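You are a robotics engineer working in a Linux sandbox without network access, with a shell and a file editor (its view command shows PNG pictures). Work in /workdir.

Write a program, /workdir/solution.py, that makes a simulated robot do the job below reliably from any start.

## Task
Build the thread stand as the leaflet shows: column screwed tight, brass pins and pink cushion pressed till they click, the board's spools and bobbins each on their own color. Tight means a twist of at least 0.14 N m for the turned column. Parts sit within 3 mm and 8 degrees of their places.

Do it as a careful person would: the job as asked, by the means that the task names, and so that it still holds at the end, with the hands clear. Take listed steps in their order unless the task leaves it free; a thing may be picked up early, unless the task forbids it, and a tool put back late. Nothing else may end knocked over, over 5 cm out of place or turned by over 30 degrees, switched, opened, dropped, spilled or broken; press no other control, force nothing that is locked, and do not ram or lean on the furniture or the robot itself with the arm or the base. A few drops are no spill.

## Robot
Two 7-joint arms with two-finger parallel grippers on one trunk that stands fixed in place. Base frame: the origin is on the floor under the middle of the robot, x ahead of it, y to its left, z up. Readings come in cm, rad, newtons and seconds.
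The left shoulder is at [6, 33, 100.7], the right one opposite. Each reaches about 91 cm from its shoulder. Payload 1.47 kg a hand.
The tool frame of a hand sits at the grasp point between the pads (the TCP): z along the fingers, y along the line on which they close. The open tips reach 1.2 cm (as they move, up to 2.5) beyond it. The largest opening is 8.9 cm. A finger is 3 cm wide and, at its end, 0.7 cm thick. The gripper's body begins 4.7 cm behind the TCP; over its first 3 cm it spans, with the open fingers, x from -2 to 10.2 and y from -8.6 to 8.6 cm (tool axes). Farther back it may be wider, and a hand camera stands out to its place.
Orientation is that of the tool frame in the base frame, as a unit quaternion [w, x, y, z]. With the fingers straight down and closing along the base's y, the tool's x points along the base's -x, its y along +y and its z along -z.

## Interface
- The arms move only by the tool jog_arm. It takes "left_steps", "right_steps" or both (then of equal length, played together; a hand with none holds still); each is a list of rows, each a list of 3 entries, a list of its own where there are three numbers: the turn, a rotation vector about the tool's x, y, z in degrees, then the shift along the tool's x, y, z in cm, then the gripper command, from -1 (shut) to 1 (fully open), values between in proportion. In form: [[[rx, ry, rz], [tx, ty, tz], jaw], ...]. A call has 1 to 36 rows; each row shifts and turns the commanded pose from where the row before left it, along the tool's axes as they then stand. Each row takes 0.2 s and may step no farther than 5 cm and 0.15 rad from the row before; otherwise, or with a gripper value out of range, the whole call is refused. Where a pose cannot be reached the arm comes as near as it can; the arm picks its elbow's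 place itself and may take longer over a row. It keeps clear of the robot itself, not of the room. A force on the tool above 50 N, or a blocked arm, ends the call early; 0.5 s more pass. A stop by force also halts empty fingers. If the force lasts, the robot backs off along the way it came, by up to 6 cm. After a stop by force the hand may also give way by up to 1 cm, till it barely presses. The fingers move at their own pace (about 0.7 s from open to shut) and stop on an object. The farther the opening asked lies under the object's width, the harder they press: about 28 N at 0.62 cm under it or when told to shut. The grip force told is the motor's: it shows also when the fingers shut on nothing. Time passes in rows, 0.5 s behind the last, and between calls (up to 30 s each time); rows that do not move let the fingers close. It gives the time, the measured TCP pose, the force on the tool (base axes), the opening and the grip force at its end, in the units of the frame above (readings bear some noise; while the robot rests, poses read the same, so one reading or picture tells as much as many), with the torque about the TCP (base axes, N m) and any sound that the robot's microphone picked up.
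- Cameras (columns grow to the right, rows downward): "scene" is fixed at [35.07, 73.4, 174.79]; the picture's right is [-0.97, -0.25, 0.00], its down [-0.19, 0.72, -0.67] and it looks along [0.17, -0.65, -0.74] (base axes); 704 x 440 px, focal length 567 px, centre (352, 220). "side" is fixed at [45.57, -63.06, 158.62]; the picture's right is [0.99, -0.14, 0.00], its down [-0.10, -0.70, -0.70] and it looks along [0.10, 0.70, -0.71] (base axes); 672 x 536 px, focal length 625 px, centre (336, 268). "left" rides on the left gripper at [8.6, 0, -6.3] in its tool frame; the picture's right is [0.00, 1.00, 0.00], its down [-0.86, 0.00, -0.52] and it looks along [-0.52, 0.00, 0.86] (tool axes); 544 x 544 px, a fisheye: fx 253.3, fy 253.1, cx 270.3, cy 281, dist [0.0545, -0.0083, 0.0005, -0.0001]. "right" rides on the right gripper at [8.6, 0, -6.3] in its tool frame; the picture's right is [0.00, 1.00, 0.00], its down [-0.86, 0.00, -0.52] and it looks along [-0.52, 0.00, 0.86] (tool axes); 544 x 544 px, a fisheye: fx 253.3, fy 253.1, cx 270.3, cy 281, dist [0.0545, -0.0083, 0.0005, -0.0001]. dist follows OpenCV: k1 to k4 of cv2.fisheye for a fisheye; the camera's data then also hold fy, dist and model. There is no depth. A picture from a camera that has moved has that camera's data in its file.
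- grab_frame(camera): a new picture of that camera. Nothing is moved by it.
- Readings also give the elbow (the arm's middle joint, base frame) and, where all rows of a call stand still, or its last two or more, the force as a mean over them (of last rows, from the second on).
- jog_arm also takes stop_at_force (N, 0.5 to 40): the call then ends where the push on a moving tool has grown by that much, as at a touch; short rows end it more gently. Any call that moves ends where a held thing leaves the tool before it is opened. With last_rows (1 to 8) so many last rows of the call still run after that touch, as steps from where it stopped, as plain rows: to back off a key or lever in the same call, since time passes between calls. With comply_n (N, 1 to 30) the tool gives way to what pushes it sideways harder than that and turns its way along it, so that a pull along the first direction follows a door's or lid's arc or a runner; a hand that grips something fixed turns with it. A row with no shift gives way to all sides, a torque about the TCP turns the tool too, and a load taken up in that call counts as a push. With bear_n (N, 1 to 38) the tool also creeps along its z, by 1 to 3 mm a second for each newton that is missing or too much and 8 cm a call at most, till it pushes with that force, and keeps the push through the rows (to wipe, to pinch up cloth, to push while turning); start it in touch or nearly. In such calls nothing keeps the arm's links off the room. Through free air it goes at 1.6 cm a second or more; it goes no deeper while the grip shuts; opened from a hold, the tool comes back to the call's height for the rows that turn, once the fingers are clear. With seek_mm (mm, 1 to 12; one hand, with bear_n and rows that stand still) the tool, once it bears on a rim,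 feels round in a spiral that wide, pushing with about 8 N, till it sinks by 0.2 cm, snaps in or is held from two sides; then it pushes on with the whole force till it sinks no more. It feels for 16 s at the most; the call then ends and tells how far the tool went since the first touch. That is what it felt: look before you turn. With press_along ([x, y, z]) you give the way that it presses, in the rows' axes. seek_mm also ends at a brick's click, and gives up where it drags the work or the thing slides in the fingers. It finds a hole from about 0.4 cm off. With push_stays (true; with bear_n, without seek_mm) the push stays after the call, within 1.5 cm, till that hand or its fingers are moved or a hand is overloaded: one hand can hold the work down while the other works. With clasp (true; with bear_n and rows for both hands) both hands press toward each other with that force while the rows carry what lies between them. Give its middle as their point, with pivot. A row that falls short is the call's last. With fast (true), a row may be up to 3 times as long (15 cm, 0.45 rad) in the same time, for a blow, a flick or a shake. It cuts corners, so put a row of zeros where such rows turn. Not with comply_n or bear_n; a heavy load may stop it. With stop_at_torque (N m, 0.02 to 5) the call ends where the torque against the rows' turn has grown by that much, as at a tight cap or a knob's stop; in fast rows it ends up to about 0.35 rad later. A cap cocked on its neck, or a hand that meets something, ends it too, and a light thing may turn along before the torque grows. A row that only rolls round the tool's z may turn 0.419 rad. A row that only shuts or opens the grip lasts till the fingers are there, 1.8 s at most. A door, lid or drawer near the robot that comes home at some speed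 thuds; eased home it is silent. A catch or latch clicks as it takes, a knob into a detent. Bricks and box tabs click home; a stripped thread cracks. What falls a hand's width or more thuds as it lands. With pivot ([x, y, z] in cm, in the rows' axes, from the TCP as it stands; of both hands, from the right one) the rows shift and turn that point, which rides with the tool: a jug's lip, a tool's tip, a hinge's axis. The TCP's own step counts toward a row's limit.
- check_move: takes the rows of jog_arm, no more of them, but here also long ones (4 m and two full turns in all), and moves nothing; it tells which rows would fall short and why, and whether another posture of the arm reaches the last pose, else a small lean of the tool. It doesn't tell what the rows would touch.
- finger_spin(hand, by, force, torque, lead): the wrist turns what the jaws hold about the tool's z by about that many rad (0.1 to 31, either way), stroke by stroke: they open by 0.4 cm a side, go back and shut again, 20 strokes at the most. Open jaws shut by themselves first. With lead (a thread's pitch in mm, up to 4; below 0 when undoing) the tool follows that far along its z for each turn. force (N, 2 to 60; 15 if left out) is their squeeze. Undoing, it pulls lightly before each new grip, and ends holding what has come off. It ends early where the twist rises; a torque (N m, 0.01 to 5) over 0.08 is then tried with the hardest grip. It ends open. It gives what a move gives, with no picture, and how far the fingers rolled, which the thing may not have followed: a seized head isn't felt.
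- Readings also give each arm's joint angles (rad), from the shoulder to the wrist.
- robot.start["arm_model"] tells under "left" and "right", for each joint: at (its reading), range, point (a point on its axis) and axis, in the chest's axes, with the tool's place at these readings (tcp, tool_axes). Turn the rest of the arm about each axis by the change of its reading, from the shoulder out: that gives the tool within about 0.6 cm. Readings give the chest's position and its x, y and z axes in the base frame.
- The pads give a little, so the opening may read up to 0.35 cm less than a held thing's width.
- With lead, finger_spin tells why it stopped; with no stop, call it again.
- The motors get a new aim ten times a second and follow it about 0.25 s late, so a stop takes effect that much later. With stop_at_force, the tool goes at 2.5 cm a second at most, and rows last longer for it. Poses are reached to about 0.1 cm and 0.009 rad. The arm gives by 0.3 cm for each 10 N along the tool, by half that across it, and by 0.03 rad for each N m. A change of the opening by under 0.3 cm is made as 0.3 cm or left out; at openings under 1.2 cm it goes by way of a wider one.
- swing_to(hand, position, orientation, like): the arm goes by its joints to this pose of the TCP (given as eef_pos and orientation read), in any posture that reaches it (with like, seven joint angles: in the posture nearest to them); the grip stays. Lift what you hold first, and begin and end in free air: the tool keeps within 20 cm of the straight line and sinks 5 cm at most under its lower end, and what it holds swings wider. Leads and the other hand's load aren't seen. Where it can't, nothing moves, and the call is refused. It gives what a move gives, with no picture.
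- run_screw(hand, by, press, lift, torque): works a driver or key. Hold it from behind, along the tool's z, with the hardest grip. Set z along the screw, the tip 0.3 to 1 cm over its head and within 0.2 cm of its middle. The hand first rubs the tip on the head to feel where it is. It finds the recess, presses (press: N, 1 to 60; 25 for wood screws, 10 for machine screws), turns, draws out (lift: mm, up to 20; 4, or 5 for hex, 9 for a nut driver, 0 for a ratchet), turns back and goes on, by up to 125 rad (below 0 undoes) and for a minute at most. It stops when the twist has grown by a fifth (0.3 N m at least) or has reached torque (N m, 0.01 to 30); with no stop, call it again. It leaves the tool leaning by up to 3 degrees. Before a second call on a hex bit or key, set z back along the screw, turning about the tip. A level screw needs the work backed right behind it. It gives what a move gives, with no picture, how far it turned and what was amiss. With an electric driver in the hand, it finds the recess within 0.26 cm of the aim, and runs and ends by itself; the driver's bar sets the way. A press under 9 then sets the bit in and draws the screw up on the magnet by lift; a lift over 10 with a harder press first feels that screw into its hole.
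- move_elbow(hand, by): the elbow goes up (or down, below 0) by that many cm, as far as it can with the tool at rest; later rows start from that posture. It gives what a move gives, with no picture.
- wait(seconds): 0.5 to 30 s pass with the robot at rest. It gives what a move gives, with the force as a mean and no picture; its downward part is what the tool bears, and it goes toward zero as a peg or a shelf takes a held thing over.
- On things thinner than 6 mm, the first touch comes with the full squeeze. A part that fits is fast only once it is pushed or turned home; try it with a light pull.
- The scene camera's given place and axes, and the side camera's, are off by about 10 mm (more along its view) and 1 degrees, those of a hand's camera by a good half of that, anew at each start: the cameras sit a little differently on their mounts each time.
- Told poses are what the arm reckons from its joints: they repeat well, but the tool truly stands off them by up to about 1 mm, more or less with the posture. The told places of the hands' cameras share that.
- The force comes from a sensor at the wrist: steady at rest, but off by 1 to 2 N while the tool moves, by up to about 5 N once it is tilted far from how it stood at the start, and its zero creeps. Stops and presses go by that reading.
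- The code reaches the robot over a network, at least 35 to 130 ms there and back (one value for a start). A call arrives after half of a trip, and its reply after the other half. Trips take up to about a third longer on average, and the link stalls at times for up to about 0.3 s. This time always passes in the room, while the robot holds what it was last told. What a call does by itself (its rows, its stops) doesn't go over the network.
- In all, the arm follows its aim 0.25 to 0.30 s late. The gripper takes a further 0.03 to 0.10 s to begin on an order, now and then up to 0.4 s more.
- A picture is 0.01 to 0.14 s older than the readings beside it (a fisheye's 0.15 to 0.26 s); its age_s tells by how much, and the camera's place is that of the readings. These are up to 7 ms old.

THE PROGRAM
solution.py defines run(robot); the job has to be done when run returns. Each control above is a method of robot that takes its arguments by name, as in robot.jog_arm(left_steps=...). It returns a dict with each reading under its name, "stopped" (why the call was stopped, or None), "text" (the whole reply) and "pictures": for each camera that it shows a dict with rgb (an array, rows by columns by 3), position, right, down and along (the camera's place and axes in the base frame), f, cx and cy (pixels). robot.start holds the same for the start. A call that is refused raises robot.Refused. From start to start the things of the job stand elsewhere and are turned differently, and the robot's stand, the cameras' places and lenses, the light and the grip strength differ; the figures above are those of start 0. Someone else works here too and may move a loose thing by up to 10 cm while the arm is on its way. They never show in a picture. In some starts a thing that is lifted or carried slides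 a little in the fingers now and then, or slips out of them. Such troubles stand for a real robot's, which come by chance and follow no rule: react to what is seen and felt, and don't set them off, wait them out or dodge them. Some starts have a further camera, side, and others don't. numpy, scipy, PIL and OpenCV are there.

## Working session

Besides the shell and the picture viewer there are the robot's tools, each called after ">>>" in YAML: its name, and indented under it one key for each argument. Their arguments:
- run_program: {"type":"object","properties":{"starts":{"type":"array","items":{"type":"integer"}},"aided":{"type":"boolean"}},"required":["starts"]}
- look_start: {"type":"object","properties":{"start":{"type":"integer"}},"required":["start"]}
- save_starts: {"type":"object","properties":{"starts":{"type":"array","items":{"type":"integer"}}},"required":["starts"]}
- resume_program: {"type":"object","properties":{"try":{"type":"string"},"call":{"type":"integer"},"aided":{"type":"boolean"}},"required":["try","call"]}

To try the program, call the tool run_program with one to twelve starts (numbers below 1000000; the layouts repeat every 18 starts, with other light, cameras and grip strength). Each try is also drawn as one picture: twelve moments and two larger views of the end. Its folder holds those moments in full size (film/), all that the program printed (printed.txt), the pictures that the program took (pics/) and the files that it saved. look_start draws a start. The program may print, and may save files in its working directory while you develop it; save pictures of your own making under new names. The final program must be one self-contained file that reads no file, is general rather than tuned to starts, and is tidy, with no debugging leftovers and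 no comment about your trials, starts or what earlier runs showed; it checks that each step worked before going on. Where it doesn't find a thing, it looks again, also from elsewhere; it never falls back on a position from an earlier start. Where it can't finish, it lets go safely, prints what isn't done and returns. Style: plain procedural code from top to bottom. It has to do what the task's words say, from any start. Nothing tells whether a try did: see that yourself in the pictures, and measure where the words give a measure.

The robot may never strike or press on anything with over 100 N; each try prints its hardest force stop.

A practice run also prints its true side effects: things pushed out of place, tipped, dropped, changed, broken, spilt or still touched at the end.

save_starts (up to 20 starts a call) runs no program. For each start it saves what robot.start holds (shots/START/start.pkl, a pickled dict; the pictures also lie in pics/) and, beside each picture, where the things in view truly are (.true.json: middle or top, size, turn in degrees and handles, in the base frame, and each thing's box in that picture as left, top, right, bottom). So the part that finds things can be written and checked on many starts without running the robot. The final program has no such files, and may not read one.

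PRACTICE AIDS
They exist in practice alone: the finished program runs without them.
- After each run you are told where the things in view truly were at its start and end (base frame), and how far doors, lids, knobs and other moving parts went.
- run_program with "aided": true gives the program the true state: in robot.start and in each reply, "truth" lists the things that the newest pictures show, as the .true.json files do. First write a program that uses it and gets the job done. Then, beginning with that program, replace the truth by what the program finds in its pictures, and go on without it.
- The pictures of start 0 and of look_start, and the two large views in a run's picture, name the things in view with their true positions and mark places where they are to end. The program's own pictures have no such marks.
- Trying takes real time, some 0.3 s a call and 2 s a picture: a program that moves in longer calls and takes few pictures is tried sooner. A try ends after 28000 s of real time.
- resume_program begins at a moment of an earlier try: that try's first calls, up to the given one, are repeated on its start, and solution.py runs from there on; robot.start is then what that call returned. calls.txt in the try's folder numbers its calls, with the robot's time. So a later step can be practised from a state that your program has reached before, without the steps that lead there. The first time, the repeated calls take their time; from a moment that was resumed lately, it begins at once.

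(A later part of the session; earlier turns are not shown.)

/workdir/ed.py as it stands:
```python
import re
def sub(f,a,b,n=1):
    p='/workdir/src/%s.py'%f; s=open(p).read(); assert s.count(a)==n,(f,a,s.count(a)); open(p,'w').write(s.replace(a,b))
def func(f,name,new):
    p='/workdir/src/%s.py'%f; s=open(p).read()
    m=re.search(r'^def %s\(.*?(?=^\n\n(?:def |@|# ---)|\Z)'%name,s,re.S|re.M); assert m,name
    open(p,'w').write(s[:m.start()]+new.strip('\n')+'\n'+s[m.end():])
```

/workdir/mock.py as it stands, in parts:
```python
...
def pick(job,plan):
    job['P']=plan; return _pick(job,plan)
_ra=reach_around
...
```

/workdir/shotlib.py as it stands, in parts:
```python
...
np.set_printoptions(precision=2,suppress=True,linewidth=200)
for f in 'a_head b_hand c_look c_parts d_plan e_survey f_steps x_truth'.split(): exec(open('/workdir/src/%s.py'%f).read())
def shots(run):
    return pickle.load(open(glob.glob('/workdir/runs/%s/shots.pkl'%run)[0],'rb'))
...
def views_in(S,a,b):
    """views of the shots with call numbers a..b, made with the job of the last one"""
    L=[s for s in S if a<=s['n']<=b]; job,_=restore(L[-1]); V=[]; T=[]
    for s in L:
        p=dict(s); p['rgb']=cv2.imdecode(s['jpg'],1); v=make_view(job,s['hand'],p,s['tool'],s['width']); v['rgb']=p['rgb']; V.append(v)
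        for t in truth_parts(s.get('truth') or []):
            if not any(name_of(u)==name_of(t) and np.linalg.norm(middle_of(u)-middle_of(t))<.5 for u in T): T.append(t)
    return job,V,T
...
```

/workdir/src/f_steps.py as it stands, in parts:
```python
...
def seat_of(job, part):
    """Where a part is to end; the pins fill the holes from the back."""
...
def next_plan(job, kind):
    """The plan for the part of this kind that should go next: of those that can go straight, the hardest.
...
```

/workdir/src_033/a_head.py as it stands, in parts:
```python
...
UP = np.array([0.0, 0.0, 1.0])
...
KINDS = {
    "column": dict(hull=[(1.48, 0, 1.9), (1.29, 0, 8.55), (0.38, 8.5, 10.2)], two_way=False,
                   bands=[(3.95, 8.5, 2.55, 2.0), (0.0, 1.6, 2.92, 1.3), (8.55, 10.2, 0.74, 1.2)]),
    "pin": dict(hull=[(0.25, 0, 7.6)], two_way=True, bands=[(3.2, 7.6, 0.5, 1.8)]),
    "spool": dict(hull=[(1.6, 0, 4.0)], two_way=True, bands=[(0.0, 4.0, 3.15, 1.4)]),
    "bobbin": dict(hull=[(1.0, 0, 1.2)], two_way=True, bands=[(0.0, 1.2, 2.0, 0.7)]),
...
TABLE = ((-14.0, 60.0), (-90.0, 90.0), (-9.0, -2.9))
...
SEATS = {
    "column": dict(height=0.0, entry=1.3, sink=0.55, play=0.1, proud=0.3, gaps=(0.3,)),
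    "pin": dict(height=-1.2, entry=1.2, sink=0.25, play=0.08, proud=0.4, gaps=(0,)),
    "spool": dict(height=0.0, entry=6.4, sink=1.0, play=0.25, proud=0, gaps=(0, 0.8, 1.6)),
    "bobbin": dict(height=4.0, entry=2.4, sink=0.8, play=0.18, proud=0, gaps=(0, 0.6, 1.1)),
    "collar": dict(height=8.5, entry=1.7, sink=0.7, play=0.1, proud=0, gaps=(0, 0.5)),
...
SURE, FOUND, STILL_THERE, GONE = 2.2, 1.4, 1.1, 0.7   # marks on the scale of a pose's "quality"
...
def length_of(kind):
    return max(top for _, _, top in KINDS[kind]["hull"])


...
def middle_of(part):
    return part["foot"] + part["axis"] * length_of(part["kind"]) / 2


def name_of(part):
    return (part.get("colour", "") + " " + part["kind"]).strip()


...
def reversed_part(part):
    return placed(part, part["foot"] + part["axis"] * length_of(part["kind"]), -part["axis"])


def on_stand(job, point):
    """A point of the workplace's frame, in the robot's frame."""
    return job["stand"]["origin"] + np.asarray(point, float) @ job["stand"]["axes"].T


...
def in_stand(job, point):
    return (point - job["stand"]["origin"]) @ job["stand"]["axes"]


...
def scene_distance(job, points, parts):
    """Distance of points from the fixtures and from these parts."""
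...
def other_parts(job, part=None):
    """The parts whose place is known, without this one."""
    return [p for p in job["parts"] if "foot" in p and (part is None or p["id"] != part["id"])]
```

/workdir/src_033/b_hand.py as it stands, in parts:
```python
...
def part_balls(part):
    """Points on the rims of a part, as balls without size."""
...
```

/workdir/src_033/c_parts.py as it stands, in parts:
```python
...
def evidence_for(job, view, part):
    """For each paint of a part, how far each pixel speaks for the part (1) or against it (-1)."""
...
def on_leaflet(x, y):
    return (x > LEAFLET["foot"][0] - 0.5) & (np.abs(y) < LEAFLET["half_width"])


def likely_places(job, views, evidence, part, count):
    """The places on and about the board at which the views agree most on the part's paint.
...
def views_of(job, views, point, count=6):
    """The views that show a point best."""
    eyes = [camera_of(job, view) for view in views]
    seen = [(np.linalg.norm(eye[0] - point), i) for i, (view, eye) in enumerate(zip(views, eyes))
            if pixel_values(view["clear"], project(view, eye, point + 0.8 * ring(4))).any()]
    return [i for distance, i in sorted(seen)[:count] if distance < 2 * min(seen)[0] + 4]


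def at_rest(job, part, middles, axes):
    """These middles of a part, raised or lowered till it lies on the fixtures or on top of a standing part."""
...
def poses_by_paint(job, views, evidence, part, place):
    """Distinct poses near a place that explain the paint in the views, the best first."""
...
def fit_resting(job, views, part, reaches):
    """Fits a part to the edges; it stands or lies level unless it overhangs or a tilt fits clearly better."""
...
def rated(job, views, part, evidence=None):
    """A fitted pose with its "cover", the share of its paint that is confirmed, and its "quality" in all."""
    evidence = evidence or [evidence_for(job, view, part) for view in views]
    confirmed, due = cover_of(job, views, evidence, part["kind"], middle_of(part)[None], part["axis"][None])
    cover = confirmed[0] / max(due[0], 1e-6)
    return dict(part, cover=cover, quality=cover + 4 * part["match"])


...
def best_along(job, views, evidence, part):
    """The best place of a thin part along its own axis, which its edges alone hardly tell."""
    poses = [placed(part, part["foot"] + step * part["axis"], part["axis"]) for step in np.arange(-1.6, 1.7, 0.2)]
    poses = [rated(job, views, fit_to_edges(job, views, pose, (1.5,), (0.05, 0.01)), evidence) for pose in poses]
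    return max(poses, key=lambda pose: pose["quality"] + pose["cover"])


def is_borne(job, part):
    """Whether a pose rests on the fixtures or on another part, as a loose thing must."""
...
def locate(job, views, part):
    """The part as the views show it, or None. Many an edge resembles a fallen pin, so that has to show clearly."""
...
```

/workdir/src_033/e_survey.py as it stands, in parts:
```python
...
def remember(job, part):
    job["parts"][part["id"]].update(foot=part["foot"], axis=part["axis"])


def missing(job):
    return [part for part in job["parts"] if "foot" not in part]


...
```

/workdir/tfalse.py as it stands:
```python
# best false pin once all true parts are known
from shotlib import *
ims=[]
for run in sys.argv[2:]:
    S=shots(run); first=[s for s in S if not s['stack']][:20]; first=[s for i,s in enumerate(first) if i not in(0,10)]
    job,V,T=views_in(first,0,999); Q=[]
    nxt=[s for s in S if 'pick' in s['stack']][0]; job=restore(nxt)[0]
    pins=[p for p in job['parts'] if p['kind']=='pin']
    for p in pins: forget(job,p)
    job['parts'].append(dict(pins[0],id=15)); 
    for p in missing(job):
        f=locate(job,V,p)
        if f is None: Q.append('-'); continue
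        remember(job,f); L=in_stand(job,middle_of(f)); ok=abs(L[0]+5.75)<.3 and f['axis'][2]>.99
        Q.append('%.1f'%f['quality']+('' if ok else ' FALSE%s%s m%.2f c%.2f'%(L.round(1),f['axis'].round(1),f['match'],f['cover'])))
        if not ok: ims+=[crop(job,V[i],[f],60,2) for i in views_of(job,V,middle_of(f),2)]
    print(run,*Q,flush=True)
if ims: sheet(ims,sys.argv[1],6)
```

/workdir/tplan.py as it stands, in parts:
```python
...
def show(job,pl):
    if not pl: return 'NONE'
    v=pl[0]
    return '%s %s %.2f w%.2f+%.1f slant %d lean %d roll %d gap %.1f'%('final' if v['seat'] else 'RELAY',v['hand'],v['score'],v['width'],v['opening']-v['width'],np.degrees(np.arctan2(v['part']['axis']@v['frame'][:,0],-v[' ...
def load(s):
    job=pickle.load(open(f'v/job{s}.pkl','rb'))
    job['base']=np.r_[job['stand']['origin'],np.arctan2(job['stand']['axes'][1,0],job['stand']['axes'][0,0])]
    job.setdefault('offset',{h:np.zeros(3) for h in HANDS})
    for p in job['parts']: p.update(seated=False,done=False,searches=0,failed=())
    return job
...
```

View /workdir/v/fa.png

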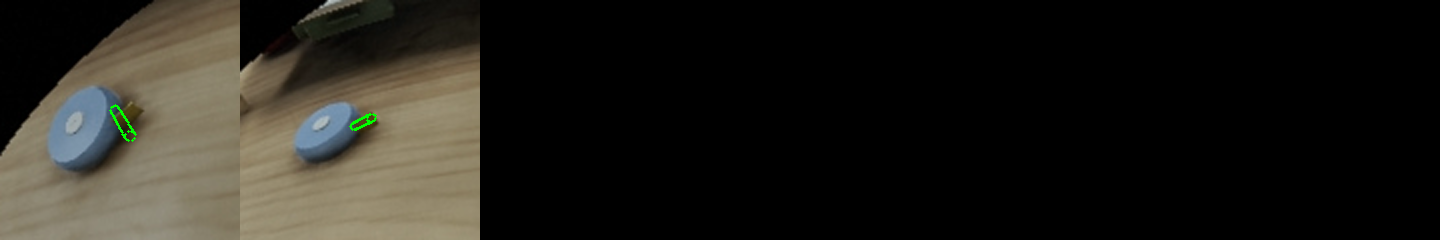

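```bash
cd /workdir && export OMP_NUM_THREADS=1 && cat > e11.py <<'EOF'
from ed import *
func("c_parts", "is_borne", '''def is_borne(job, part):
    """Whether a pose rests on the fixtures or on another part; a slanting pin has to lean with its upper half."""
    middle, points = middle_of(part), part_balls(part)[:, :3]
    slants = part["kind"] == "pin" and 0.25 < abs(part["axis"][2]) < 0.95
    lift = at_rest(job, part, middle[None], part["axis"][None])[0, 2] - middle[2]
    gaps = scene_distance(job, points[points[:, 2] > middle[2] - 0.3] if slants else points, other_parts(job, part))
    rests = gaps.min() < 0.4 or (lift > -0.8 and not slants)
    x, y, _ = in_stand(job, middle)
    return x > TABLE[0][0] - 0.5 and not on_leaflet(x, y) and lift < 0.8 and rests
''')
func("c_parts", "locate", '''def locate(job, views, part):
    """The part as the views show it, or None.

    Many an edge resembles a fallen pin, so that has to show clearly, and a standing one goes before it.
    """
    evidence, found = [evidence_for(job, view, part) for view in views], []
    for place in likely_places(job, views, evidence, part, 7 if part["kind"] == "pin" and "was" in part else 5):
        chosen = views_of(job, views, place)
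        near, maps = [views[i] for i in chosen], [evidence[i] for i in chosen]
        for pose in poses_by_paint(job, near, maps, part, place) if len(near) > 1 else ():
            pose = rated(job, near, fit_resting(job, near, pose, (3, 3, 2, 1.5)), maps)
            if part["kind"] == "pin" and abs(pose["axis"][2]) < 0.99 and pose["quality"] > GONE:
                pose = rated(job, near, fit_resting(job, near, best_along(job, near, maps, pose), (1.5,)), maps)
            fallen_pin = part["kind"] == "pin" and abs(pose["axis"][2]) < 0.97
            match, cover = (0.37, 0.3) if fallen_pin else (0.18, 0)
            if pose["match"] > match and pose["cover"] > cover and pose["quality"] > FOUND and is_borne(job, pose):
                found.append((pose["quality"] - 0.5 * fallen_pin, pose))
    best = max(found, key=lambda entry: entry[0], default=(0, None))[1]
    if best is not None and KINDS[part["kind"]]["two_way"] and best["axis"] @ (UP + 0.3 * part.get("axis", UP)) < 0:
        best = reversed_part(best)
    return best
''')
EOF
python e11.py; python tfalse.py fa.png 024_start16; cat t4.py; cat tlying.py | head -40
```

```text
024_start16 2.4 2.2 2.1 2.0 -
from shotlib import *
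S=shots('033_start9'); ims=[]
for a,b in ((300,327),(300,375),(400,494)):
    job,V,T=views_in(S,a,b)
    P=[t for t in T if t['kind']=='pin']; t=min(P,key=lambda t:np.linalg.norm(in_stand(job,middle_of(t))-(1.8,-1.1,.25)))
    for p in other_parts(job):
        if p['kind']=='pin' and np.linalg.norm(middle_of(p)-middle_of(t))<1.5: forget(job,p)
    part=missing(job)[0]; ax=unit((.14,.99,0)); g=placed(part,middle_of(t)-3.8*ax,ax)
    idx=views_of(job,V,middle_of(g)); near=[V[i] for i in idx]
    f=rated(job,near,fit_resting(job,near,g,(3,2,1.5)))
    E=[evidence_for(job,v,part) for v in V]
    print(in_stand(job,middle_of(t)),in_stand(job,middle_of(f)),f['axis'],f['match'],f['cover'],len(near),[in_stand(job,p).round(1) for p in likely_places(job,V,E,part,5)])
    if b==375: ims=[crop(job,v,[f],75,1.6) for v in near]+[paint_crop(job,v,middle_of(f),'brass',75,1.6) for v in near]
sheet(ims,'a.png',len(ims)//2)
exec(open('tplan.py').read().split("if __name__")[0])
rng=np.random.default_rng(int(sys.argv[1]))
for s in map(int,sys.argv[2:]):
  for trial in range(5):
    job=load(s); P=job['parts']
    col=[p for p in P if p['kind']=='column'][0]; col.update(foot=on_base(job,(0,0,0)),axis=UP,seated=True,done=True)
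    pins=[p for p in P if p['kind']=='pin']
    for p in pins[:3]: p.update(foot=seat_of(job,p)['foot'],axis=UP); p.update(seated=True,done=True)
    p=pins[3]
    while 1:
        p['foot_known']=True; a=rng.uniform(0,2*np.pi); ax=np.array([np.cos(a),np.sin(a),0]); m=on_stand(job,(rng.uniform(-8,8),rng.uniform(-22,5),0)); m=at_rest(job,'pin',m[None],ax[None])[0]
        p.update(foot=m-3.8*ax,axis=ax); d=scene_distance(job,part_balls(p)[:,:3],other_parts(job,p))
        if d.min()>-.05 and np.mean(d<.3)>.4: break
    print('--'); simulate(job,s,['pin'],True)
```

```bash
cd /workdir && export OMP_NUM_THREADS=1 && cat > tsearch.py <<'EOF'
# regression on the searches of a dev run: tsearch.py RUN..
from shotlib import *
for run in sys.argv[1:]:
    S=shots(run); blocks=[]; prev=False
    for s in S:
        cur='search' in s['stack'] and 'look_closer' not in s['stack']
        if cur and (not prev or len(blocks[-1])>=30): blocks.append([])
        if cur: blocks[-1].append(s)
        prev=cur
    for b in blocks[:4]:
        b=b[:18] if len(b)>18 and len(b)<30 else b
        job,V,T=views_in(b,0,99999); out=[]
        for part in missing(job):
            f=locate(job,V,part)
            if f is None:
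                un=[in_stand(job,middle_of(t)).round(1) for t in T if name_of(t)==name_of(part) and all(np.linalg.norm(middle_of(t)-middle_of(o))>1.5 for o in other_parts(job))]
                out.append('MISS %s %s'%(name_of(part),un)); continue
            remember(job,f); e=min([np.linalg.norm(middle_of(t)-middle_of(f)) for t in T if name_of(t)==name_of(f)] or [99])
            out.append('%s%s z%.2f e%.2f q%.1f'%(name_of(f),in_stand(job,middle_of(f)).round(1),f['axis'][2],e,f['quality']))
        print(run,b[0]['n'],len(b),*out,sep=' | ',flush=True)
EOF
python - <<'EOF'
import sys
sys.argv=['x']
from shotlib import *
S=shots('033_start9'); print([ (s['n'],s['stack'][-2:]) for s in S][20:60:3])
EOF
(timeout 550 python tsearch.py 033_start9 033_start1 033_start4 033_start6 031_start1 > o1.txt 2>&1 & timeout 550 python tsearch.py 031_start4 031_start6 031_start9 031_start14 031_start17 > o2.txt 2>&1; wait); cat o1.txt o2.txt | sed 's/array//g'
```

```text
[(76, ['look_closer']), (85, ['look_closer']), (95, ['pick', 'reach_around']), (118, ['screw_tight', 'reach_around']), (173, ['screw_tight', 'refit_base']), (190, ['do_step', 'search']), (199, ['do_step', 'search']), (208, ['search', 'look_closer']), (230, ['do_step', 'search']), (239, ['do_step', 'search']), (248, ['do_step', 'search']), (259, ['do_step', 'search']), (268, ['do_step', 'search']), (277, ['do_step', 'search'])]
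033_start9 | 187 | 5 | pin[ -0.2 -14.9  -0.1] z0.30 e0.13 q2.5
033_start9 | 227 | 18 | pin[4.9 3.5 0.3] z0.00 e0.10 q2.8
033_start9 | 304 | 5 | pin[ 1.7 -1.3  0.4] z0.07 e0.21 q2.4
033_start9 | 337 | 13 | pin[ 1.8 -1.2  0.2] z-0.00 e0.08 q2.4
033_start1 | 182 | 5 | pin[  4.8 -11.3  -1.8] z0.00 e0.10 q2.5
033_start1 | 220 | 5 | pin[ 0.4 -7.5 -0.4] z0.36 e0.21 q2.9
033_start1 | 245 | 5 | pin[ 1.9 -9.7 -1.8] z0.00 e0.07 q3.4
033_start4 | 90 | 5 | column[ -2.2 -19.3  -0.7] z-0.02 e0.17 q3.3
033_start4 | 221 | 5 | pin[ 9.5 -3.4 -1.8] z0.00 e0.10 q3.1
033_start4 | 247 | 5 | pin[ 9.6  2.  -1.7] z0.00 e0.25 q3.3
033_start4 | 271 | 5 | pin[2.6 5.3 0.3] z0.00 e0.26 q2.9
033_start6 | 198 | 5 | pin[4.6 3.  0.2] z0.00 e0.40 q2.7
033_start6 | 232 | 5 | pin[ 4.4 -3.9  0.3] z0.00 e0.20 q2.7
033_start6 | 268 | 5 | pin[ -2.1 -16.2  -0.8] z0.27 e0.09 q3.0
033_start6 | 363 | 30 | pin[ 3.3 -4.3  0.3] z-0.00 e0.10 q2.8
031_start1 | 181 | 5 | pin[ -1.4 -20.2  -1.8] z0.00 e0.14 q3.4
031_start1 | 210 | 5 | pin[ 9.6  3.7 -1.8] z0.00 e0.10 q3.1
031_start1 | 234 | 5 | pin[  3.7 -10.8  -1.8] z0.00 e0.08 q3.0
031_start4 | 206 | 5 | pin[ 3.4 -6.6  0.2] z0.00 e0.75 q2.0
031_start4 | 246 | 18 | pin[ 7.1 -0.5 -0.8] z0.00 e0.16 q2.3
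031_start4 | 313 | 30 | pin[  1.4 -14.4  -1.7] z0.00 e0.08 q2.7 | pin[ 7.1 -0.5 -0.8] z0.00 e0.17 q2.5
031_start4 | 493 | 30 | pin[ 7.1 -0.5 -0.8] z0.00 e0.15 q2.3
031_start6 | 190 | 5 | pin[ 9.9  0.7 -1.6] z0.04 e0.41 q3.7
031_start6 | 215 | 5 | pin[  1.1 -10.9  -1.8] z0.00 e0.16 q3.6
031_start6 | 239 | 5 | pin[ 9.1  3.7 -1.8] z0.00 e0.29 q2.8
031_start9 | 182 | 5 | pin[ 7.8 -6.9 -1.7] z0.00 e0.09 q2.1
031_start9 | 219 | 5 | pin[ 7.3  8.2 -2. ] z0.09 e0.45 q3.1
031_start9 | 258 | 5 | pin[4.1 4.  0.2] z0.00 e0.23 q2.1
031_start14 | 262 | 18 | pin[1.4 3.3 0.3] z0.00 e0.13 q2.9
031_start14 | 344 | 5 | pin[-0.9 13.5 -1.8] z0.00 e0.31 q3.0
031_start14 | 371 | 5 | pin[3.9 3.9 0.2] z0.00 e0.34 q2.4
031_start17 | 238 | 5 | pin[ 8.8 -2.6 -1.7] z0.00 e0.29 q2.1
031_start17 | 277 | 5 | pin[ 8.4 -0.7 -0.1] z0.13 e0.21 q3.0
031_start17 | 301 | 5 | pin[ 7.8 -9.2 -1.7] z0.00 e0.27 q2.1
```

```bash
cd /workdir && export OMP_NUM_THREADS=1 && (timeout 560 python tseat.py 024_start6 024_start7 024_start8 024_start9 024_start11 024_start12 024_start16 029_start1 029_start2 > o1.txt 2>&1 & timeout 560 python mock.py 0 0 7 14 > o2.txt 2>&1; wait); awk '{print $7}' o1.txt | sort | uniq -c; grep -v " 1 q " o1.txt | head; tail -12 o2.txt | cut -c1-220
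```

```text
      7 0
     92 1
4_start8 413 green spool   down  39 0 q 1.3 alt 0.2 m0.42 c-0.37 | neg 0 0.2/0.5 0 -0.0/1.7
_start11 604 green spool   down  43 0 q 0.5 alt 0.0 m0.36 c-1.00 | neg 0 -0.6/-0.3 0 -0.9/0.6
_start11 612 green spool   down  39 0 q 1.6 alt 0.3 m0.48 c-0.35 | neg 0 -0.1/1.7 0 -0.4/1.3
_start11 652 yellow spool  down   8 0 q 1.3 alt -0.2 m0.34 c-0.09 | neg 0 -0.4/0.3 0 -0.6/0.4
_start16 572 green bobbin  down   9 0 q 1.0 alt 0.8 m0.25 c-0.04 | neg 0 -0.3/0.6 0 1.2/1.1
_start16 578 green bobbin  down  46 0 q 0.9 alt 1.0 m0.28 c-0.26 | neg 0 0.7/0.9 0 1.2/1.2
9_start1 507 green bobbin  down  11 0 q 1.1 alt 0.9 m0.27 c-0.03 | neg 0 0.1/0.6 0 0.9/0.5
   relay yellow bobbin
   relay yellow bobbin
   relay yellow bobbin
   relay yellow bobbin
   [True, True, True, False, True, True] calls 246 rows 1789 routes 59 failed 0 38 s, routes 8 s
start 7
The column is screwed in with 1.00 N m.
   [True, True, True, True, True, True] calls 179 rows 1280 routes 38 failed 0 21 s, routes 8 s
start 14
   relay column
The column is screwed in with 1.00 N m.
   [True, True, True, True, True, True] calls 188 rows 1457 routes 42 failed 0 18 s, routes 8 s
```

```bash
cd /workdir && export OMP_NUM_THREADS=1 && head -20 o2.txt | cut -c1-200; sed -n 40,80p mock.py; cat tplan.py | head -60
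```

```text
start 0
The column is screwed in with 1.00 N m.
   relay yellow bobbin
   relay yellow bobbin
   relay yellow bobbin
   relay yellow bobbin
   relay yellow bobbin
   relay yellow bobbin
   relay yellow bobbin
   relay yellow bobbin
   relay yellow bobbin
   [True, True, True, False, True, True] calls 246 rows 1789 routes 59 failed 0 38 s, routes 8 s
start 7
The column is screwed in with 1.00 N m.
   [True, True, True, True, True, True] calls 179 rows 1280 routes 38 failed 0 21 s, routes 8 s
start 14
   relay column
The column is screwed in with 1.00 N m.
   [True, True, True, True, True, True] calls 188 rows 1457 routes 42 failed 0 18 s, routes 8 s
def reach_around(job,hand,part,*a):
    r=_ra(job,hand,part,*a)
    if r is None: print('   no reach',name_of(part),in_stand(job,middle_of(part)))
    else: job['robot'].hold[hand]=2.55 if part['seated'] else job['P']['width']
    return r
_wd=withdraw
def withdraw(job,hand):
    if job['load'][hand] is None: job['robot'].hold[hand]=0
    _wd(job,hand)
_sd=set_down
def set_down(job,hand,goals):
    print('   relay',name_of(goals[0])); _sd(job,hand,goals)
_fr=find_route; FAIL=[]
def find_route(job,hand,position,frame,width):
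    t=time.time(); r=_fr(job,hand,position,frame,width); FAIL.append((r is None,time.time()-t))
    if r is None: print('   no route',hand,'loaded' if job['load'][hand] else '',in_stand(job,pose_of(job,hand)[0]),in_stand(job,position),flush=True)
    return r
def shuffle(job,rng):
    for p in job['parts']:
        if p['kind']!='pin' and rng.random()<.3:
            for _ in range(50):
                m=middle_of(p)+np.r_[rng.uniform(-8,8,2),0]; m=at_rest(job,p,m[None],p['axis'][None])[0]; q=placed(p,p['foot']+m-middle_of(p),p['axis']); B=part_balls(q)[:,:3]; L=in_stand(job,B)
                if scene_distance(job,B+.3*UP,other_parts(job,p)).min()>.2 and L[:,2].min()<-1.9 and L[:,0].min()>-10 and L[:,0].max()<10 and np.abs(L[:,1]).max()<33: p['foot']=q['foot']; break
seed=int(sys.argv[1])
for s in map(int,sys.argv[2:]):
    job=load(s); R=Robot(); R.job=job; job.update(robot=R,jaw=dict.fromkeys(HANDS,1),load=dict.fromkeys(HANDS),heard='')
    for p in job['parts']: p['clicked']=False
    if seed: shuffle(job,np.random.default_rng(seed*100+s))
    for h in HANDS: R.pose[h]=parked_pose(job,h)
    job['reading']=R.reading(); t=time.time(); FAIL.clear(); print('start',s,flush=True)
    ok=[do_step(job,kind) for kind in SEATS]
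    print('  ',ok,'calls',R.n,'rows',R.rows,'routes',len(FAIL),'failed',sum(f for f,_ in FAIL),'%.0f s, routes %.0f s'%(time.time()-t,sum(t for _,t in FAIL)),flush=True)
# simulates the planner over perceived layouts: tplan.py N..
exec(open('shotlib.py').read())
np.set_printoptions(precision=1,suppress=True)
def show(job,pl):
    if not pl: return 'NONE'
    v=pl[0]
    return '%s %s %.2f w%.2f+%.1f slant %d lean %d roll %d gap %.1f'%('final' if v['seat'] else 'RELAY',v['hand'],v['score'],v['width'],v['opening']-v['width'],np.degrees(np.arctan2(v['part']['axis']@v['frame'][:,0],-v['part']['axis']@v['frame'][:,2])),angle_between(v['frame'][:,2],-UP),np.degrees(coordinates(job,v['hand'],v['position'],v['frame'])[5]),v['goal']['foot'][2]-(v['seat']['foot'][2] if v['seat'] else 0))
def load(s):
    job=pickle.load(open(f'v/job{s}.pkl','rb'))
    job['base']=np.r_[job['stand']['origin'],np.arctan2(job['stand']['axes'][1,0],job['stand']['axes'][0,0])]
    job.setdefault('offset',{h:np.zeros(3) for h in HANDS})
    for p in job['parts']: p.update(seated=False,done=False,searches=0,failed=())
    return job
def simulate(job,s,kinds=SEATS,everything=False):
    for kind in kinds:
        relays=0
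        while any(p['kind']==kind and not p['done'] for p in job['parts']):
            t=time.time(); pl=next_plan(job,kind); pl=[pl] if pl else []
            if not pl or relays>3:
                for p in job['parts']:
                    if p['kind']==kind and not p['done']: print(s,name_of(p),in_stand(job,middle_of(p)),p['axis'],'NONE <<<<<<<<'); p.update(done=True,seated=True,foot=seat_of(job,p)['foot'],axis=UP)
                break
            p=job['parts'][pl[0]['part']['id']]
            if everything or pl[0]['score']<3.3 or not pl[0]['seat'] or relays: print(s,name_of(p).ljust(14),in_stand(job,middle_of(p)),p['axis'],'%.0fs'%(time.time()-t),show(job,pl),flush=True)
            if pl[0]['seat']: p.update(foot=pl[0]['seat']['foot'],axis=UP,done=True,seated=True); relays=0
            else: p.update(foot=pl[0]['goal']['foot'],axis=pl[0]['goal']['axis']); relays+=1
if __name__=='__main__':
  for s in map(int,sys.argv[1:]): simulate(load(s),s)
```

```bash
cd /workdir && export OMP_NUM_THREADS=1 && sed "s#/workdir/src/#/workdir/src_final1/#" shotlib.py > shotlib_f1.py && sed "s/from shotlib/from shotlib_f1/" tseat.py > tseat_f1.py && python tseat_f1.py 024_start8 024_start11 024_start16 029_start1 | grep -v " 1 q "
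```

```text
4_start8 410 green spool   down  41 0 q 0.8 alt 0.0 m0.32 c-0.46 | neg 0 -0.2/0.2 0 -0.4/0.1
4_start8 413 green spool   down  39 0 q 0.4 alt -0.2 m0.29 c-0.76 | neg 0 -0.1/-0.0 0 -0.5/0.6
_start11 601 green spool   down  42 0 q 0.5 alt -0.1 m0.26 c-0.58 | neg 0 -0.5/-0.1 0 -0.7/-0.1
_start11 604 green spool   down  43 0 q -0.3 alt -0.6 m0.17 c-0.95 | neg 0 -0.5/-0.4 0 -0.7/-0.1
_start11 612 green spool   down  39 0 q 0.7 alt -0.3 m0.33 c-0.61 | neg 0 -0.2/0.8 0 -0.6/0.6
_start11 652 yellow spool  down   8 0 q 1.3 alt -0.2 m0.34 c-0.09 | neg 0 -0.4/0.3 0 -0.6/0.4
_start16 572 green bobbin  down   9 0 q 1.0 alt 0.8 m0.25 c-0.04 | neg 0 -0.3/0.6 0 1.2/1.1
_start16 575 green bobbin  down  48 0 q 1.5 alt 0.5 m0.43 c-0.19 | neg 0 0.4/1.0 0 0.1/0.5
_start16 578 green bobbin  down  46 0 q 0.7 alt 0.7 m0.26 c-0.35 | neg 0 0.7/0.7 0 0.4/0.9
9_start1 402 red spool     down  31 0 q 1.3 alt -0.1 m0.37 c-0.19 | neg 0 0.2/1.2 0 -0.6/0.9
9_start1 507 green bobbin  down  11 0 q 1.1 alt 0.9 m0.27 c-0.03 | neg 0 0.1/0.6 0 0.9/0.5
```

```bash
cd /workdir && export OMP_NUM_THREADS=1 && cat > t6.py <<'EOF'
import sys
src=open('mock.py').read().replace("print('   relay',name_of(goals[0]));","print('   relay',name_of(goals[0]),in_stand(job,middle_of(job['P']['part'])),job['P']['part']['axis'],'->',in_stand(job,middle_of(goals[0])),goals[0]['axis'],show(job,[job['P']]),[name_of(p) for p in job['parts'] if p['done']][-8:]);")
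exec(src)
EOF
python t6.py 0 0 | cut -c1-330; sed "s/open('shotlib.py')/open('shotlib_f1.py')/" tplan.py > tplan_f1.py; sed "s/open('tplan.py')/open('tplan_f1.py')/" mock.py > mock_f1.py; python mock_f1.py 0 0
```

```text
start 0
The column is screwed in with 1.00 N m.
start 0
The column is screwed in with 1.00 N m.
   relay yellow bobbin
   [True, True, True, True, True, True] calls 189 rows 1404 routes 45 failed 0 27 s, routes 9 sTraceback (most recent call last):
  File "/workdir/t6.py", line 3, in <module>
    exec(src)
    ~~~~^^^^^
  File "<string>", line 70, in <module>
  File "<string>", line 472, in do_step
  File "<string>", line 440, in move_next
  File "<string>", line 51, in set_down
  File "<string>", line 136, in middle_of
KeyError: 'foot'
```

```bash
cd /workdir && export OMP_NUM_THREADS=1 && cat > t6.py <<'EOF'
import sys
src=open('mock.py').read().replace("job['P']=plan;","job['P']=plan; print(name_of(plan['part']),in_stand(job,middle_of(plan['part'])),plan['part']['axis'],'->',in_stand(job,middle_of(plan['goal'])),plan['goal']['axis'],show(job,[plan])) if plan['part']['kind']=='bobbin' else 0;")
exec(src)
EOF
python t6.py 0 0 | cut -c1-330; sed 's/mock.py/mock_f1.py/' t6.py > t7.py; python t7.py 0 0; diff src_final1/d_plan.py src/d_plan.py
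```

```text
start 0
The column is screwed in with 1.00 N m.
green bobbin [13.2 28.8 -2.3] [ 0. -0.  1.] -> [ 4.1 -4.1  5.2] [0. 0. 1.] final left 4.13 w2.00+1.3 slant 14 lean 14 roll 4 gap 0.6
red bobbin [ -1.8 -14.4  -1.4] [ 0. -0.  1.] -> [-4.1  4.1  4.6] [0. 0. 1.] final right 4.63 w2.00+1.3 slant 0 lean 0 roll -3 gap 0.0
blue bobbin [ 0.3 11.4 -1.4] [-0. -0.  1.] -> [4.1 4.1 4.6] [0. 0. 1.] final left 4.63 w2.00+1.3 slant 0 lean 0 roll 8 gap 0.0
yellow bobbin [13.9 23.3 -1.9] [-1.  0.  0.] -> [ 6. 24. -1.] [-1.  0.  0.] RELAY left -0.57 w2.00+0.6 slant -59 lean 33 roll 12 gap 87.9
   relay yellow bobbin
yellow bobbin [ 6. 24. -1.] [-1.  0.  0.] -> [ 6. 24. -1.] [-1.  0.  0.] RELAY left -0.43 w2.00+1.3 slant -90 lean 0 roll 9 gap 87.9
   relay yellow bobbin
yellow bobbin [ 6. 24. -1.] [-1.  0.  0.] -> [ 6. 24. -1.] [-1.  0.  0.] RELAY left -0.43 w2.00+1.3 slant -90 lean 0 roll 9 gap 87.9
   relay yellow bobbin
yellow bobbin [ 6. 24. -1.] [-1.  0.  0.] -> [ 6. 24. -1.] [-1.  0.  0.] RELAY left -0.43 w2.00+1.3 slant -90 lean 0 roll 9 gap 87.9
   relay yellow bobbin
yellow bobbin [ 6. 24. -1.] [-1.  0.  0.] -> [ 6. 24. -1.] [-1.  0.  0.] RELAY left -0.43 w2.00+1.3 slant -90 lean 0 roll 9 gap 87.9
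   relay yellow bobbin
yellow bobbin [ 6. 24. -1.] [-1.  0.  0.] -> [ 6. 24. -1.] [-1.  0.  0.] RELAY left -0.43 w2.00+1.3 slant -90 lean 0 roll 9 gap 87.9
   relay yellow bobbin
yellow bobbin [ 6. 24. -1.] [-1.  0.  0.] -> [ 6. 24. -1.] [-1.  0.  0.] RELAY left -0.43 w2.00+1.3 slant -90 lean 0 roll 9 gap 87.9
   relay yellow bobbin
yellow bobbin [ 6. 24. -1.] [-1.  0.  0.] -> [ 6. 24. -1.] [-1.  0.  0.] RELAY left -0.43 w2.00+1.3 slant -90 lean 0 roll 9 gap 87.9
   relay yellow bobbin
yellow bobbin [ 6. 24. -1.] [-1.  0.  0.] -> [ 6. 24. -1.] [-1.  0.  0.] RELAY left -0.43 w2.00+1.3 slant -90 lean 0 roll 9 gap 87.9
   relay yellow bobbin
   [True, True, True, False, True, True] calls 246 rows 1789 routes 59 failed 0 40 s, routes 9 s
start 0
The column is screwed in with 1.00 N m.
green bobbin [13.2 28.8 -2.3] [ 0. -0.  1.] -> [ 4.1 -4.1  5.2] [0. 0. 1.] final left 4.12 w2.00+1.3 slant 14 lean 14 roll 4 gap 0.6
red bobbin [ -1.8 -14.4  -1.4] [ 0. -0.  1.] -> [-4.1  4.1  4.6] [0. 0. 1.] final right 4.63 w2.00+1.3 slant 0 lean 0 roll -3 gap 0.0
blue bobbin [ 0.3 11.4 -1.4] [-0. -0.  1.] -> [4.1 4.1 4.6] [0. 0. 1.] final left 4.63 w2.00+1.3 slant 0 lean 0 roll 8 gap 0.0
yellow bobbin [13.9 23.3 -1.9] [-1.  0.  0.] -> [ 6. 24. -1.] [-1.  0.  0.] RELAY left 1.96 w2.00+0.6 slant -59 lean 33 roll 12 gap 87.9
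   relay yellow bobbin
yellow bobbin [ 6. 24. -1.] [-1.  0.  0.] -> [-4.1 -4.1  5.2] [0. 0. 1.] final right 2.66 w2.00+1.3 slant -29 lean 60 roll -44 gap 0.6
   [True, True, True, True, True, True] calls 189 rows 1404 routes 45 failed 0 28 s, routes 9 s
11c11
<     place the holds are those with the finger tips alone.
---
>     place or a lying pin the holds are those with the finger tips alone.
15c15
<     pasts = (0.22, 0.35, 0.5) if cramped else (0.2, 0.45, 0.75, 1.05, 1.3, 1.5, 1.9, 2.4)
---
>     pasts = (0.23, 0.35, 0.5) if cramped else (0.2, 0.45, 0.75, 1.05, 1.3, 1.5, 1.9, 2.4)
21c21
<     line = feet[:, None] + np.linspace(low, high, 41)[:, None] * axes[:, None]
---
>     line = feet[:, None] + np.linspace(low, high, 161)[:, None] * axes[:, None]
27c27
<     good = (contact >= 0.2) & (inside >= 0.12) if cramped else (contact >= least) & (inside >= min(0.38, width * 0.27))
---
>     good = (contact >= 0.15) & (inside >= 0.12) if cramped else (contact >= least) & (inside >= min(0.38, width * 0.27))
50,51c50
<     A lying pin can only be taken from straight above, with the tips on the board, and the hand
<     then has to be level to stand it up.
---
>     A lying pin is taken with the tips on the board, and the hand may have to be level to stand it up.
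67,68c66,68
<     gap = -0.05 if thin and lies_flat(part) else 0.1
<     checks = ((tips, [], gap, 2.0), (wide, others, gap, 1.0), (body_balls(opening), others + [part], 0.3, 1.0))
---
>     flat = thin and lies_flat(part)
>     checks = ((tips, [], -0.05 if flat else 0.1, 2.0), (wide - (0, 0, 0.3 * flat, 0), others, 0.1, 1.0),
>               (body_balls(opening), others + [part], 0.3, 1.0))
82c82
<     options = []
---
>     options, cramped = [], cramped or (part["kind"] == "pin" and lies_flat(part))
142c142
<         middles = at_rest(job, kind, spots, np.tile(axis, (len(spots), 1)))
---
>         middles = at_rest(job, part, spots, np.tile(axis, (len(spots), 1)))
194a195,209
> 
> 
> def clearing_plan(job, part):
>     """A plan that takes a loose neighbour away from a part that is hemmed in, or None."""
>     def gap(other):
>         return part_distance(part_balls(part)[:, :3], other).min()
> 
>     for other in sorted(other_parts(job, part), key=gap):
>         if gap(other) < 2.5 and not other["seated"]:
>             options = grip_options(job, other, 1.3) + grip_options(job, other, 0.75)
>             for rest in resting_places(job, other, resting_axes(other["kind"])[:1]):
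>                 plans = plans_to(job, options, rest, 2.0) if gap(rest) > 2.5 else []
>                 if best_score(plans) > FAIR_PLAN:
>                     return best_of(plans)
>     return None
```

```bash
cd /workdir && export OMP_NUM_THREADS=1 && cat > tpose.py <<'EOF'
# planner on random fallen poses: tpose.py KIND N [code]
import sys,os
exec(open(os.environ.get('TP','tplan.py')).read().split("if __name__")[0])
kind=sys.argv[1]; rng=np.random.default_rng(1)
if len(sys.argv)>3: exec(sys.argv[3])
res=[]
for trial in range(int(sys.argv[2])):
    s=trial%18; job=load(s); P=job['parts']
    for k in SEATS:
        ps=[p for p in P if p['kind']==k]; ps=[ps[i] for i in rng.permutation(len(ps))]
        for p in ps[:-1] if k==kind else ps: p.update(foot=seat_of(job,p)['foot'],axis=UP); p.update(seated=True,done=True)
        if k==kind: break
    p=ps[-1]
    while 1:
        a=rng.uniform(0,2*np.pi); ax=np.array([np.cos(a),np.sin(a),0]) if not os.environ.get('FLIP') else -UP; m=on_stand(job,(rng.uniform(-8,9),rng.uniform(-28,28),0)); m=at_rest(job,p if 'past_column' in globals() else kind,m[None],ax[None])[0]
        p.update(foot=m-length_of(kind)/2*ax,axis=ax); B=part_balls(p)[:,:3]
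        if scene_distance(job,B+.3*UP,other_parts(job,p)).min()>.2 and in_stand(job,B)[:,2].min()<-1.9: break
    out=[]; w=in_stand(job,m)
    for i in range(4):
        pl=next_plan(job,kind)
        if not pl: out.append('NONE'); break
        out.append('%s%.1f'%('F' if pl['seat'] else 'r' if pl['part']['id']==p['id'] else 'c',pl['score']))
        if pl['seat']: out.append(show(job,[pl])[11:]); break
        P[pl['part']['id']].update(foot=pl['goal']['foot'],axis=pl['goal']['axis'])
    ok=bool(pl and pl['seat']); res.append(ok)
    if not ok or os.environ.get('V'): print(s,name_of(p),w,ax,*out,flush=True)
print(kind,sum(res),'of',len(res))
EOF
(V=1 TP=tplan_f1.py timeout 560 python tpose.py bobbin 18 > o1.txt 2>&1 & V=1 timeout 560 python tpose.py bobbin 18 "KINDS['bobbin']['bands']=[(0.0,1.2,2.0,0.65)]; SEATS['bobbin']['gaps']=(0,.6,1.1,1.5)" > o2.txt 2>&1; wait); cat o1.txt o2.txt
```

```text
0 blue bobbin [-7.5 14.2 -1. ] [-1.  -0.3  0. ] F2.6  2.55 w2.00+1.3 slant -29 lean 60 roll -28 gap 0.6
1 red bobbin [ -1.1 -16.6  -1. ] [0.7 0.7 0. ] r2.2 F2.6  2.62 w2.00+1.3 slant -29 lean 60 roll -10 gap 0.6
2 red bobbin [ 8.3 12.6 -1. ] [ 1.  -0.1  0. ] F2.7 2.68 w2.00+1.3 slant -29 lean 60 roll 7 gap 0.6
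3 blue bobbin [ 2.6 15.5 -1. ] [0.7 0.7 0. ] r2.1 F2.5 2.51 w2.00+1.3 slant -29 lean 60 roll 11 gap 0.6
4 blue bobbin [-6.9  7.9 -1. ] [-1.   0.3  0. ] F2.2 2.21 w2.00+1.3 slant -29 lean 60 roll 12 gap 0.6
5 green bobbin [-5.5 17.9 -1. ] [ 0. -1.  0.] F2.3 2.34 w2.00+1.3 slant -29 lean 60 roll -77 gap 0.6
6 yellow bobbin [ 6.5 20.2 -1. ] [0.9 0.5 0. ] F2.7  2.69 w2.00+1.3 slant -29 lean 60 roll -6 gap 0.6
7 blue bobbin [  6.2 -12.2  -1. ] [-0.2 -1.   0. ] r2.2 F2.6 2.64 w2.00+1.3 slant -29 lean 60 roll -1 gap 0.6
8 yellow bobbin [ 3.4 23.5 -1. ] [1.  0.2 0. ] F2.7  2.66 w2.00+1.3 slant -29 lean 60 roll -36 gap 0.6
9 blue bobbin [  6.1 -24.5  -1. ] [0.2 1.  0. ] r2.0 F2.5 2.49 w2.00+1.3 slant -29 lean 60 roll 43 gap 0.6
10 red bobbin [ 2.7 17.4 -1. ] [ 0.7 -0.7  0. ] F2.7 2.66 w2.00+1.3 slant -29 lean 60 roll -42 gap 0.6
Traceback (most recent call last):
  File "/workdir/tpose.py", line 8, in <module>
    s=trial%18; job=load(s); P=job['parts']
                    ~~~~^^^
  File "<string>", line 9, in load
FileNotFoundError: [Errno 2] No such file or directory: 'v/job11.pkl'
0 blue bobbin [-7.5 14.2 -1. ] [-1.  -0.3  0. ] r-0.4 r-0.4 r-0.4 r-0.4
1 red bobbin [ -1.1 -16.6  -1. ] [0.7 0.7 0. ] r-0.4 r-0.4 r-0.4 r-0.4
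2 red bobbin [ 8.3 12.6 -1. ] [ 1.  -0.1  0. ] r-0.5 r-0.5 r-0.5 r-0.5
3 blue bobbin [ 2.6 15.5 -1. ] [0.7 0.7 0. ] r-0.4 r-0.4 r-0.4 r-0.4
4 blue bobbin [-6.9  7.9 -1. ] [-1.   0.3  0. ] r-0.5 r-0.4 r-0.4 r-0.4
5 green bobbin [-5.5 17.9 -1. ] [ 0. -1.  0.] r-0.4 r-0.4 r-0.4 r-0.4
6 yellow bobbin [ 6.5 20.2 -1. ] [0.9 0.5 0. ] r-0.4 r-0.4 r-0.4 r-0.4
7 blue bobbin [  6.2 -12.2  -1. ] [-0.2 -1.   0. ] r-0.4 r-0.4 r-0.4 r-0.4
8 yellow bobbin [ 3.4 23.5 -1. ] [1.  0.2 0. ] r-0.4 r-0.4 r-0.4 r-0.4
9 blue bobbin [  6.1 -24.5  -1. ] [0.2 1.  0. ] c6.8 r-0.4 r-0.4 r-0.4
10 red bobbin [ 2.7 17.4 -1. ] [ 0.7 -0.7  0. ] r-0.4 r-0.4 r-0.4 r-0.4
Traceback (most recent call last):
  File "/workdir/tpose.py", line 8, in <module>
    s=trial%18; job=load(s); P=job['parts']
                    ~~~~^^^
  File "<string>", line 9, in load
FileNotFoundError: [Errno 2] No such file or directory: 'v/job11.pkl'
```

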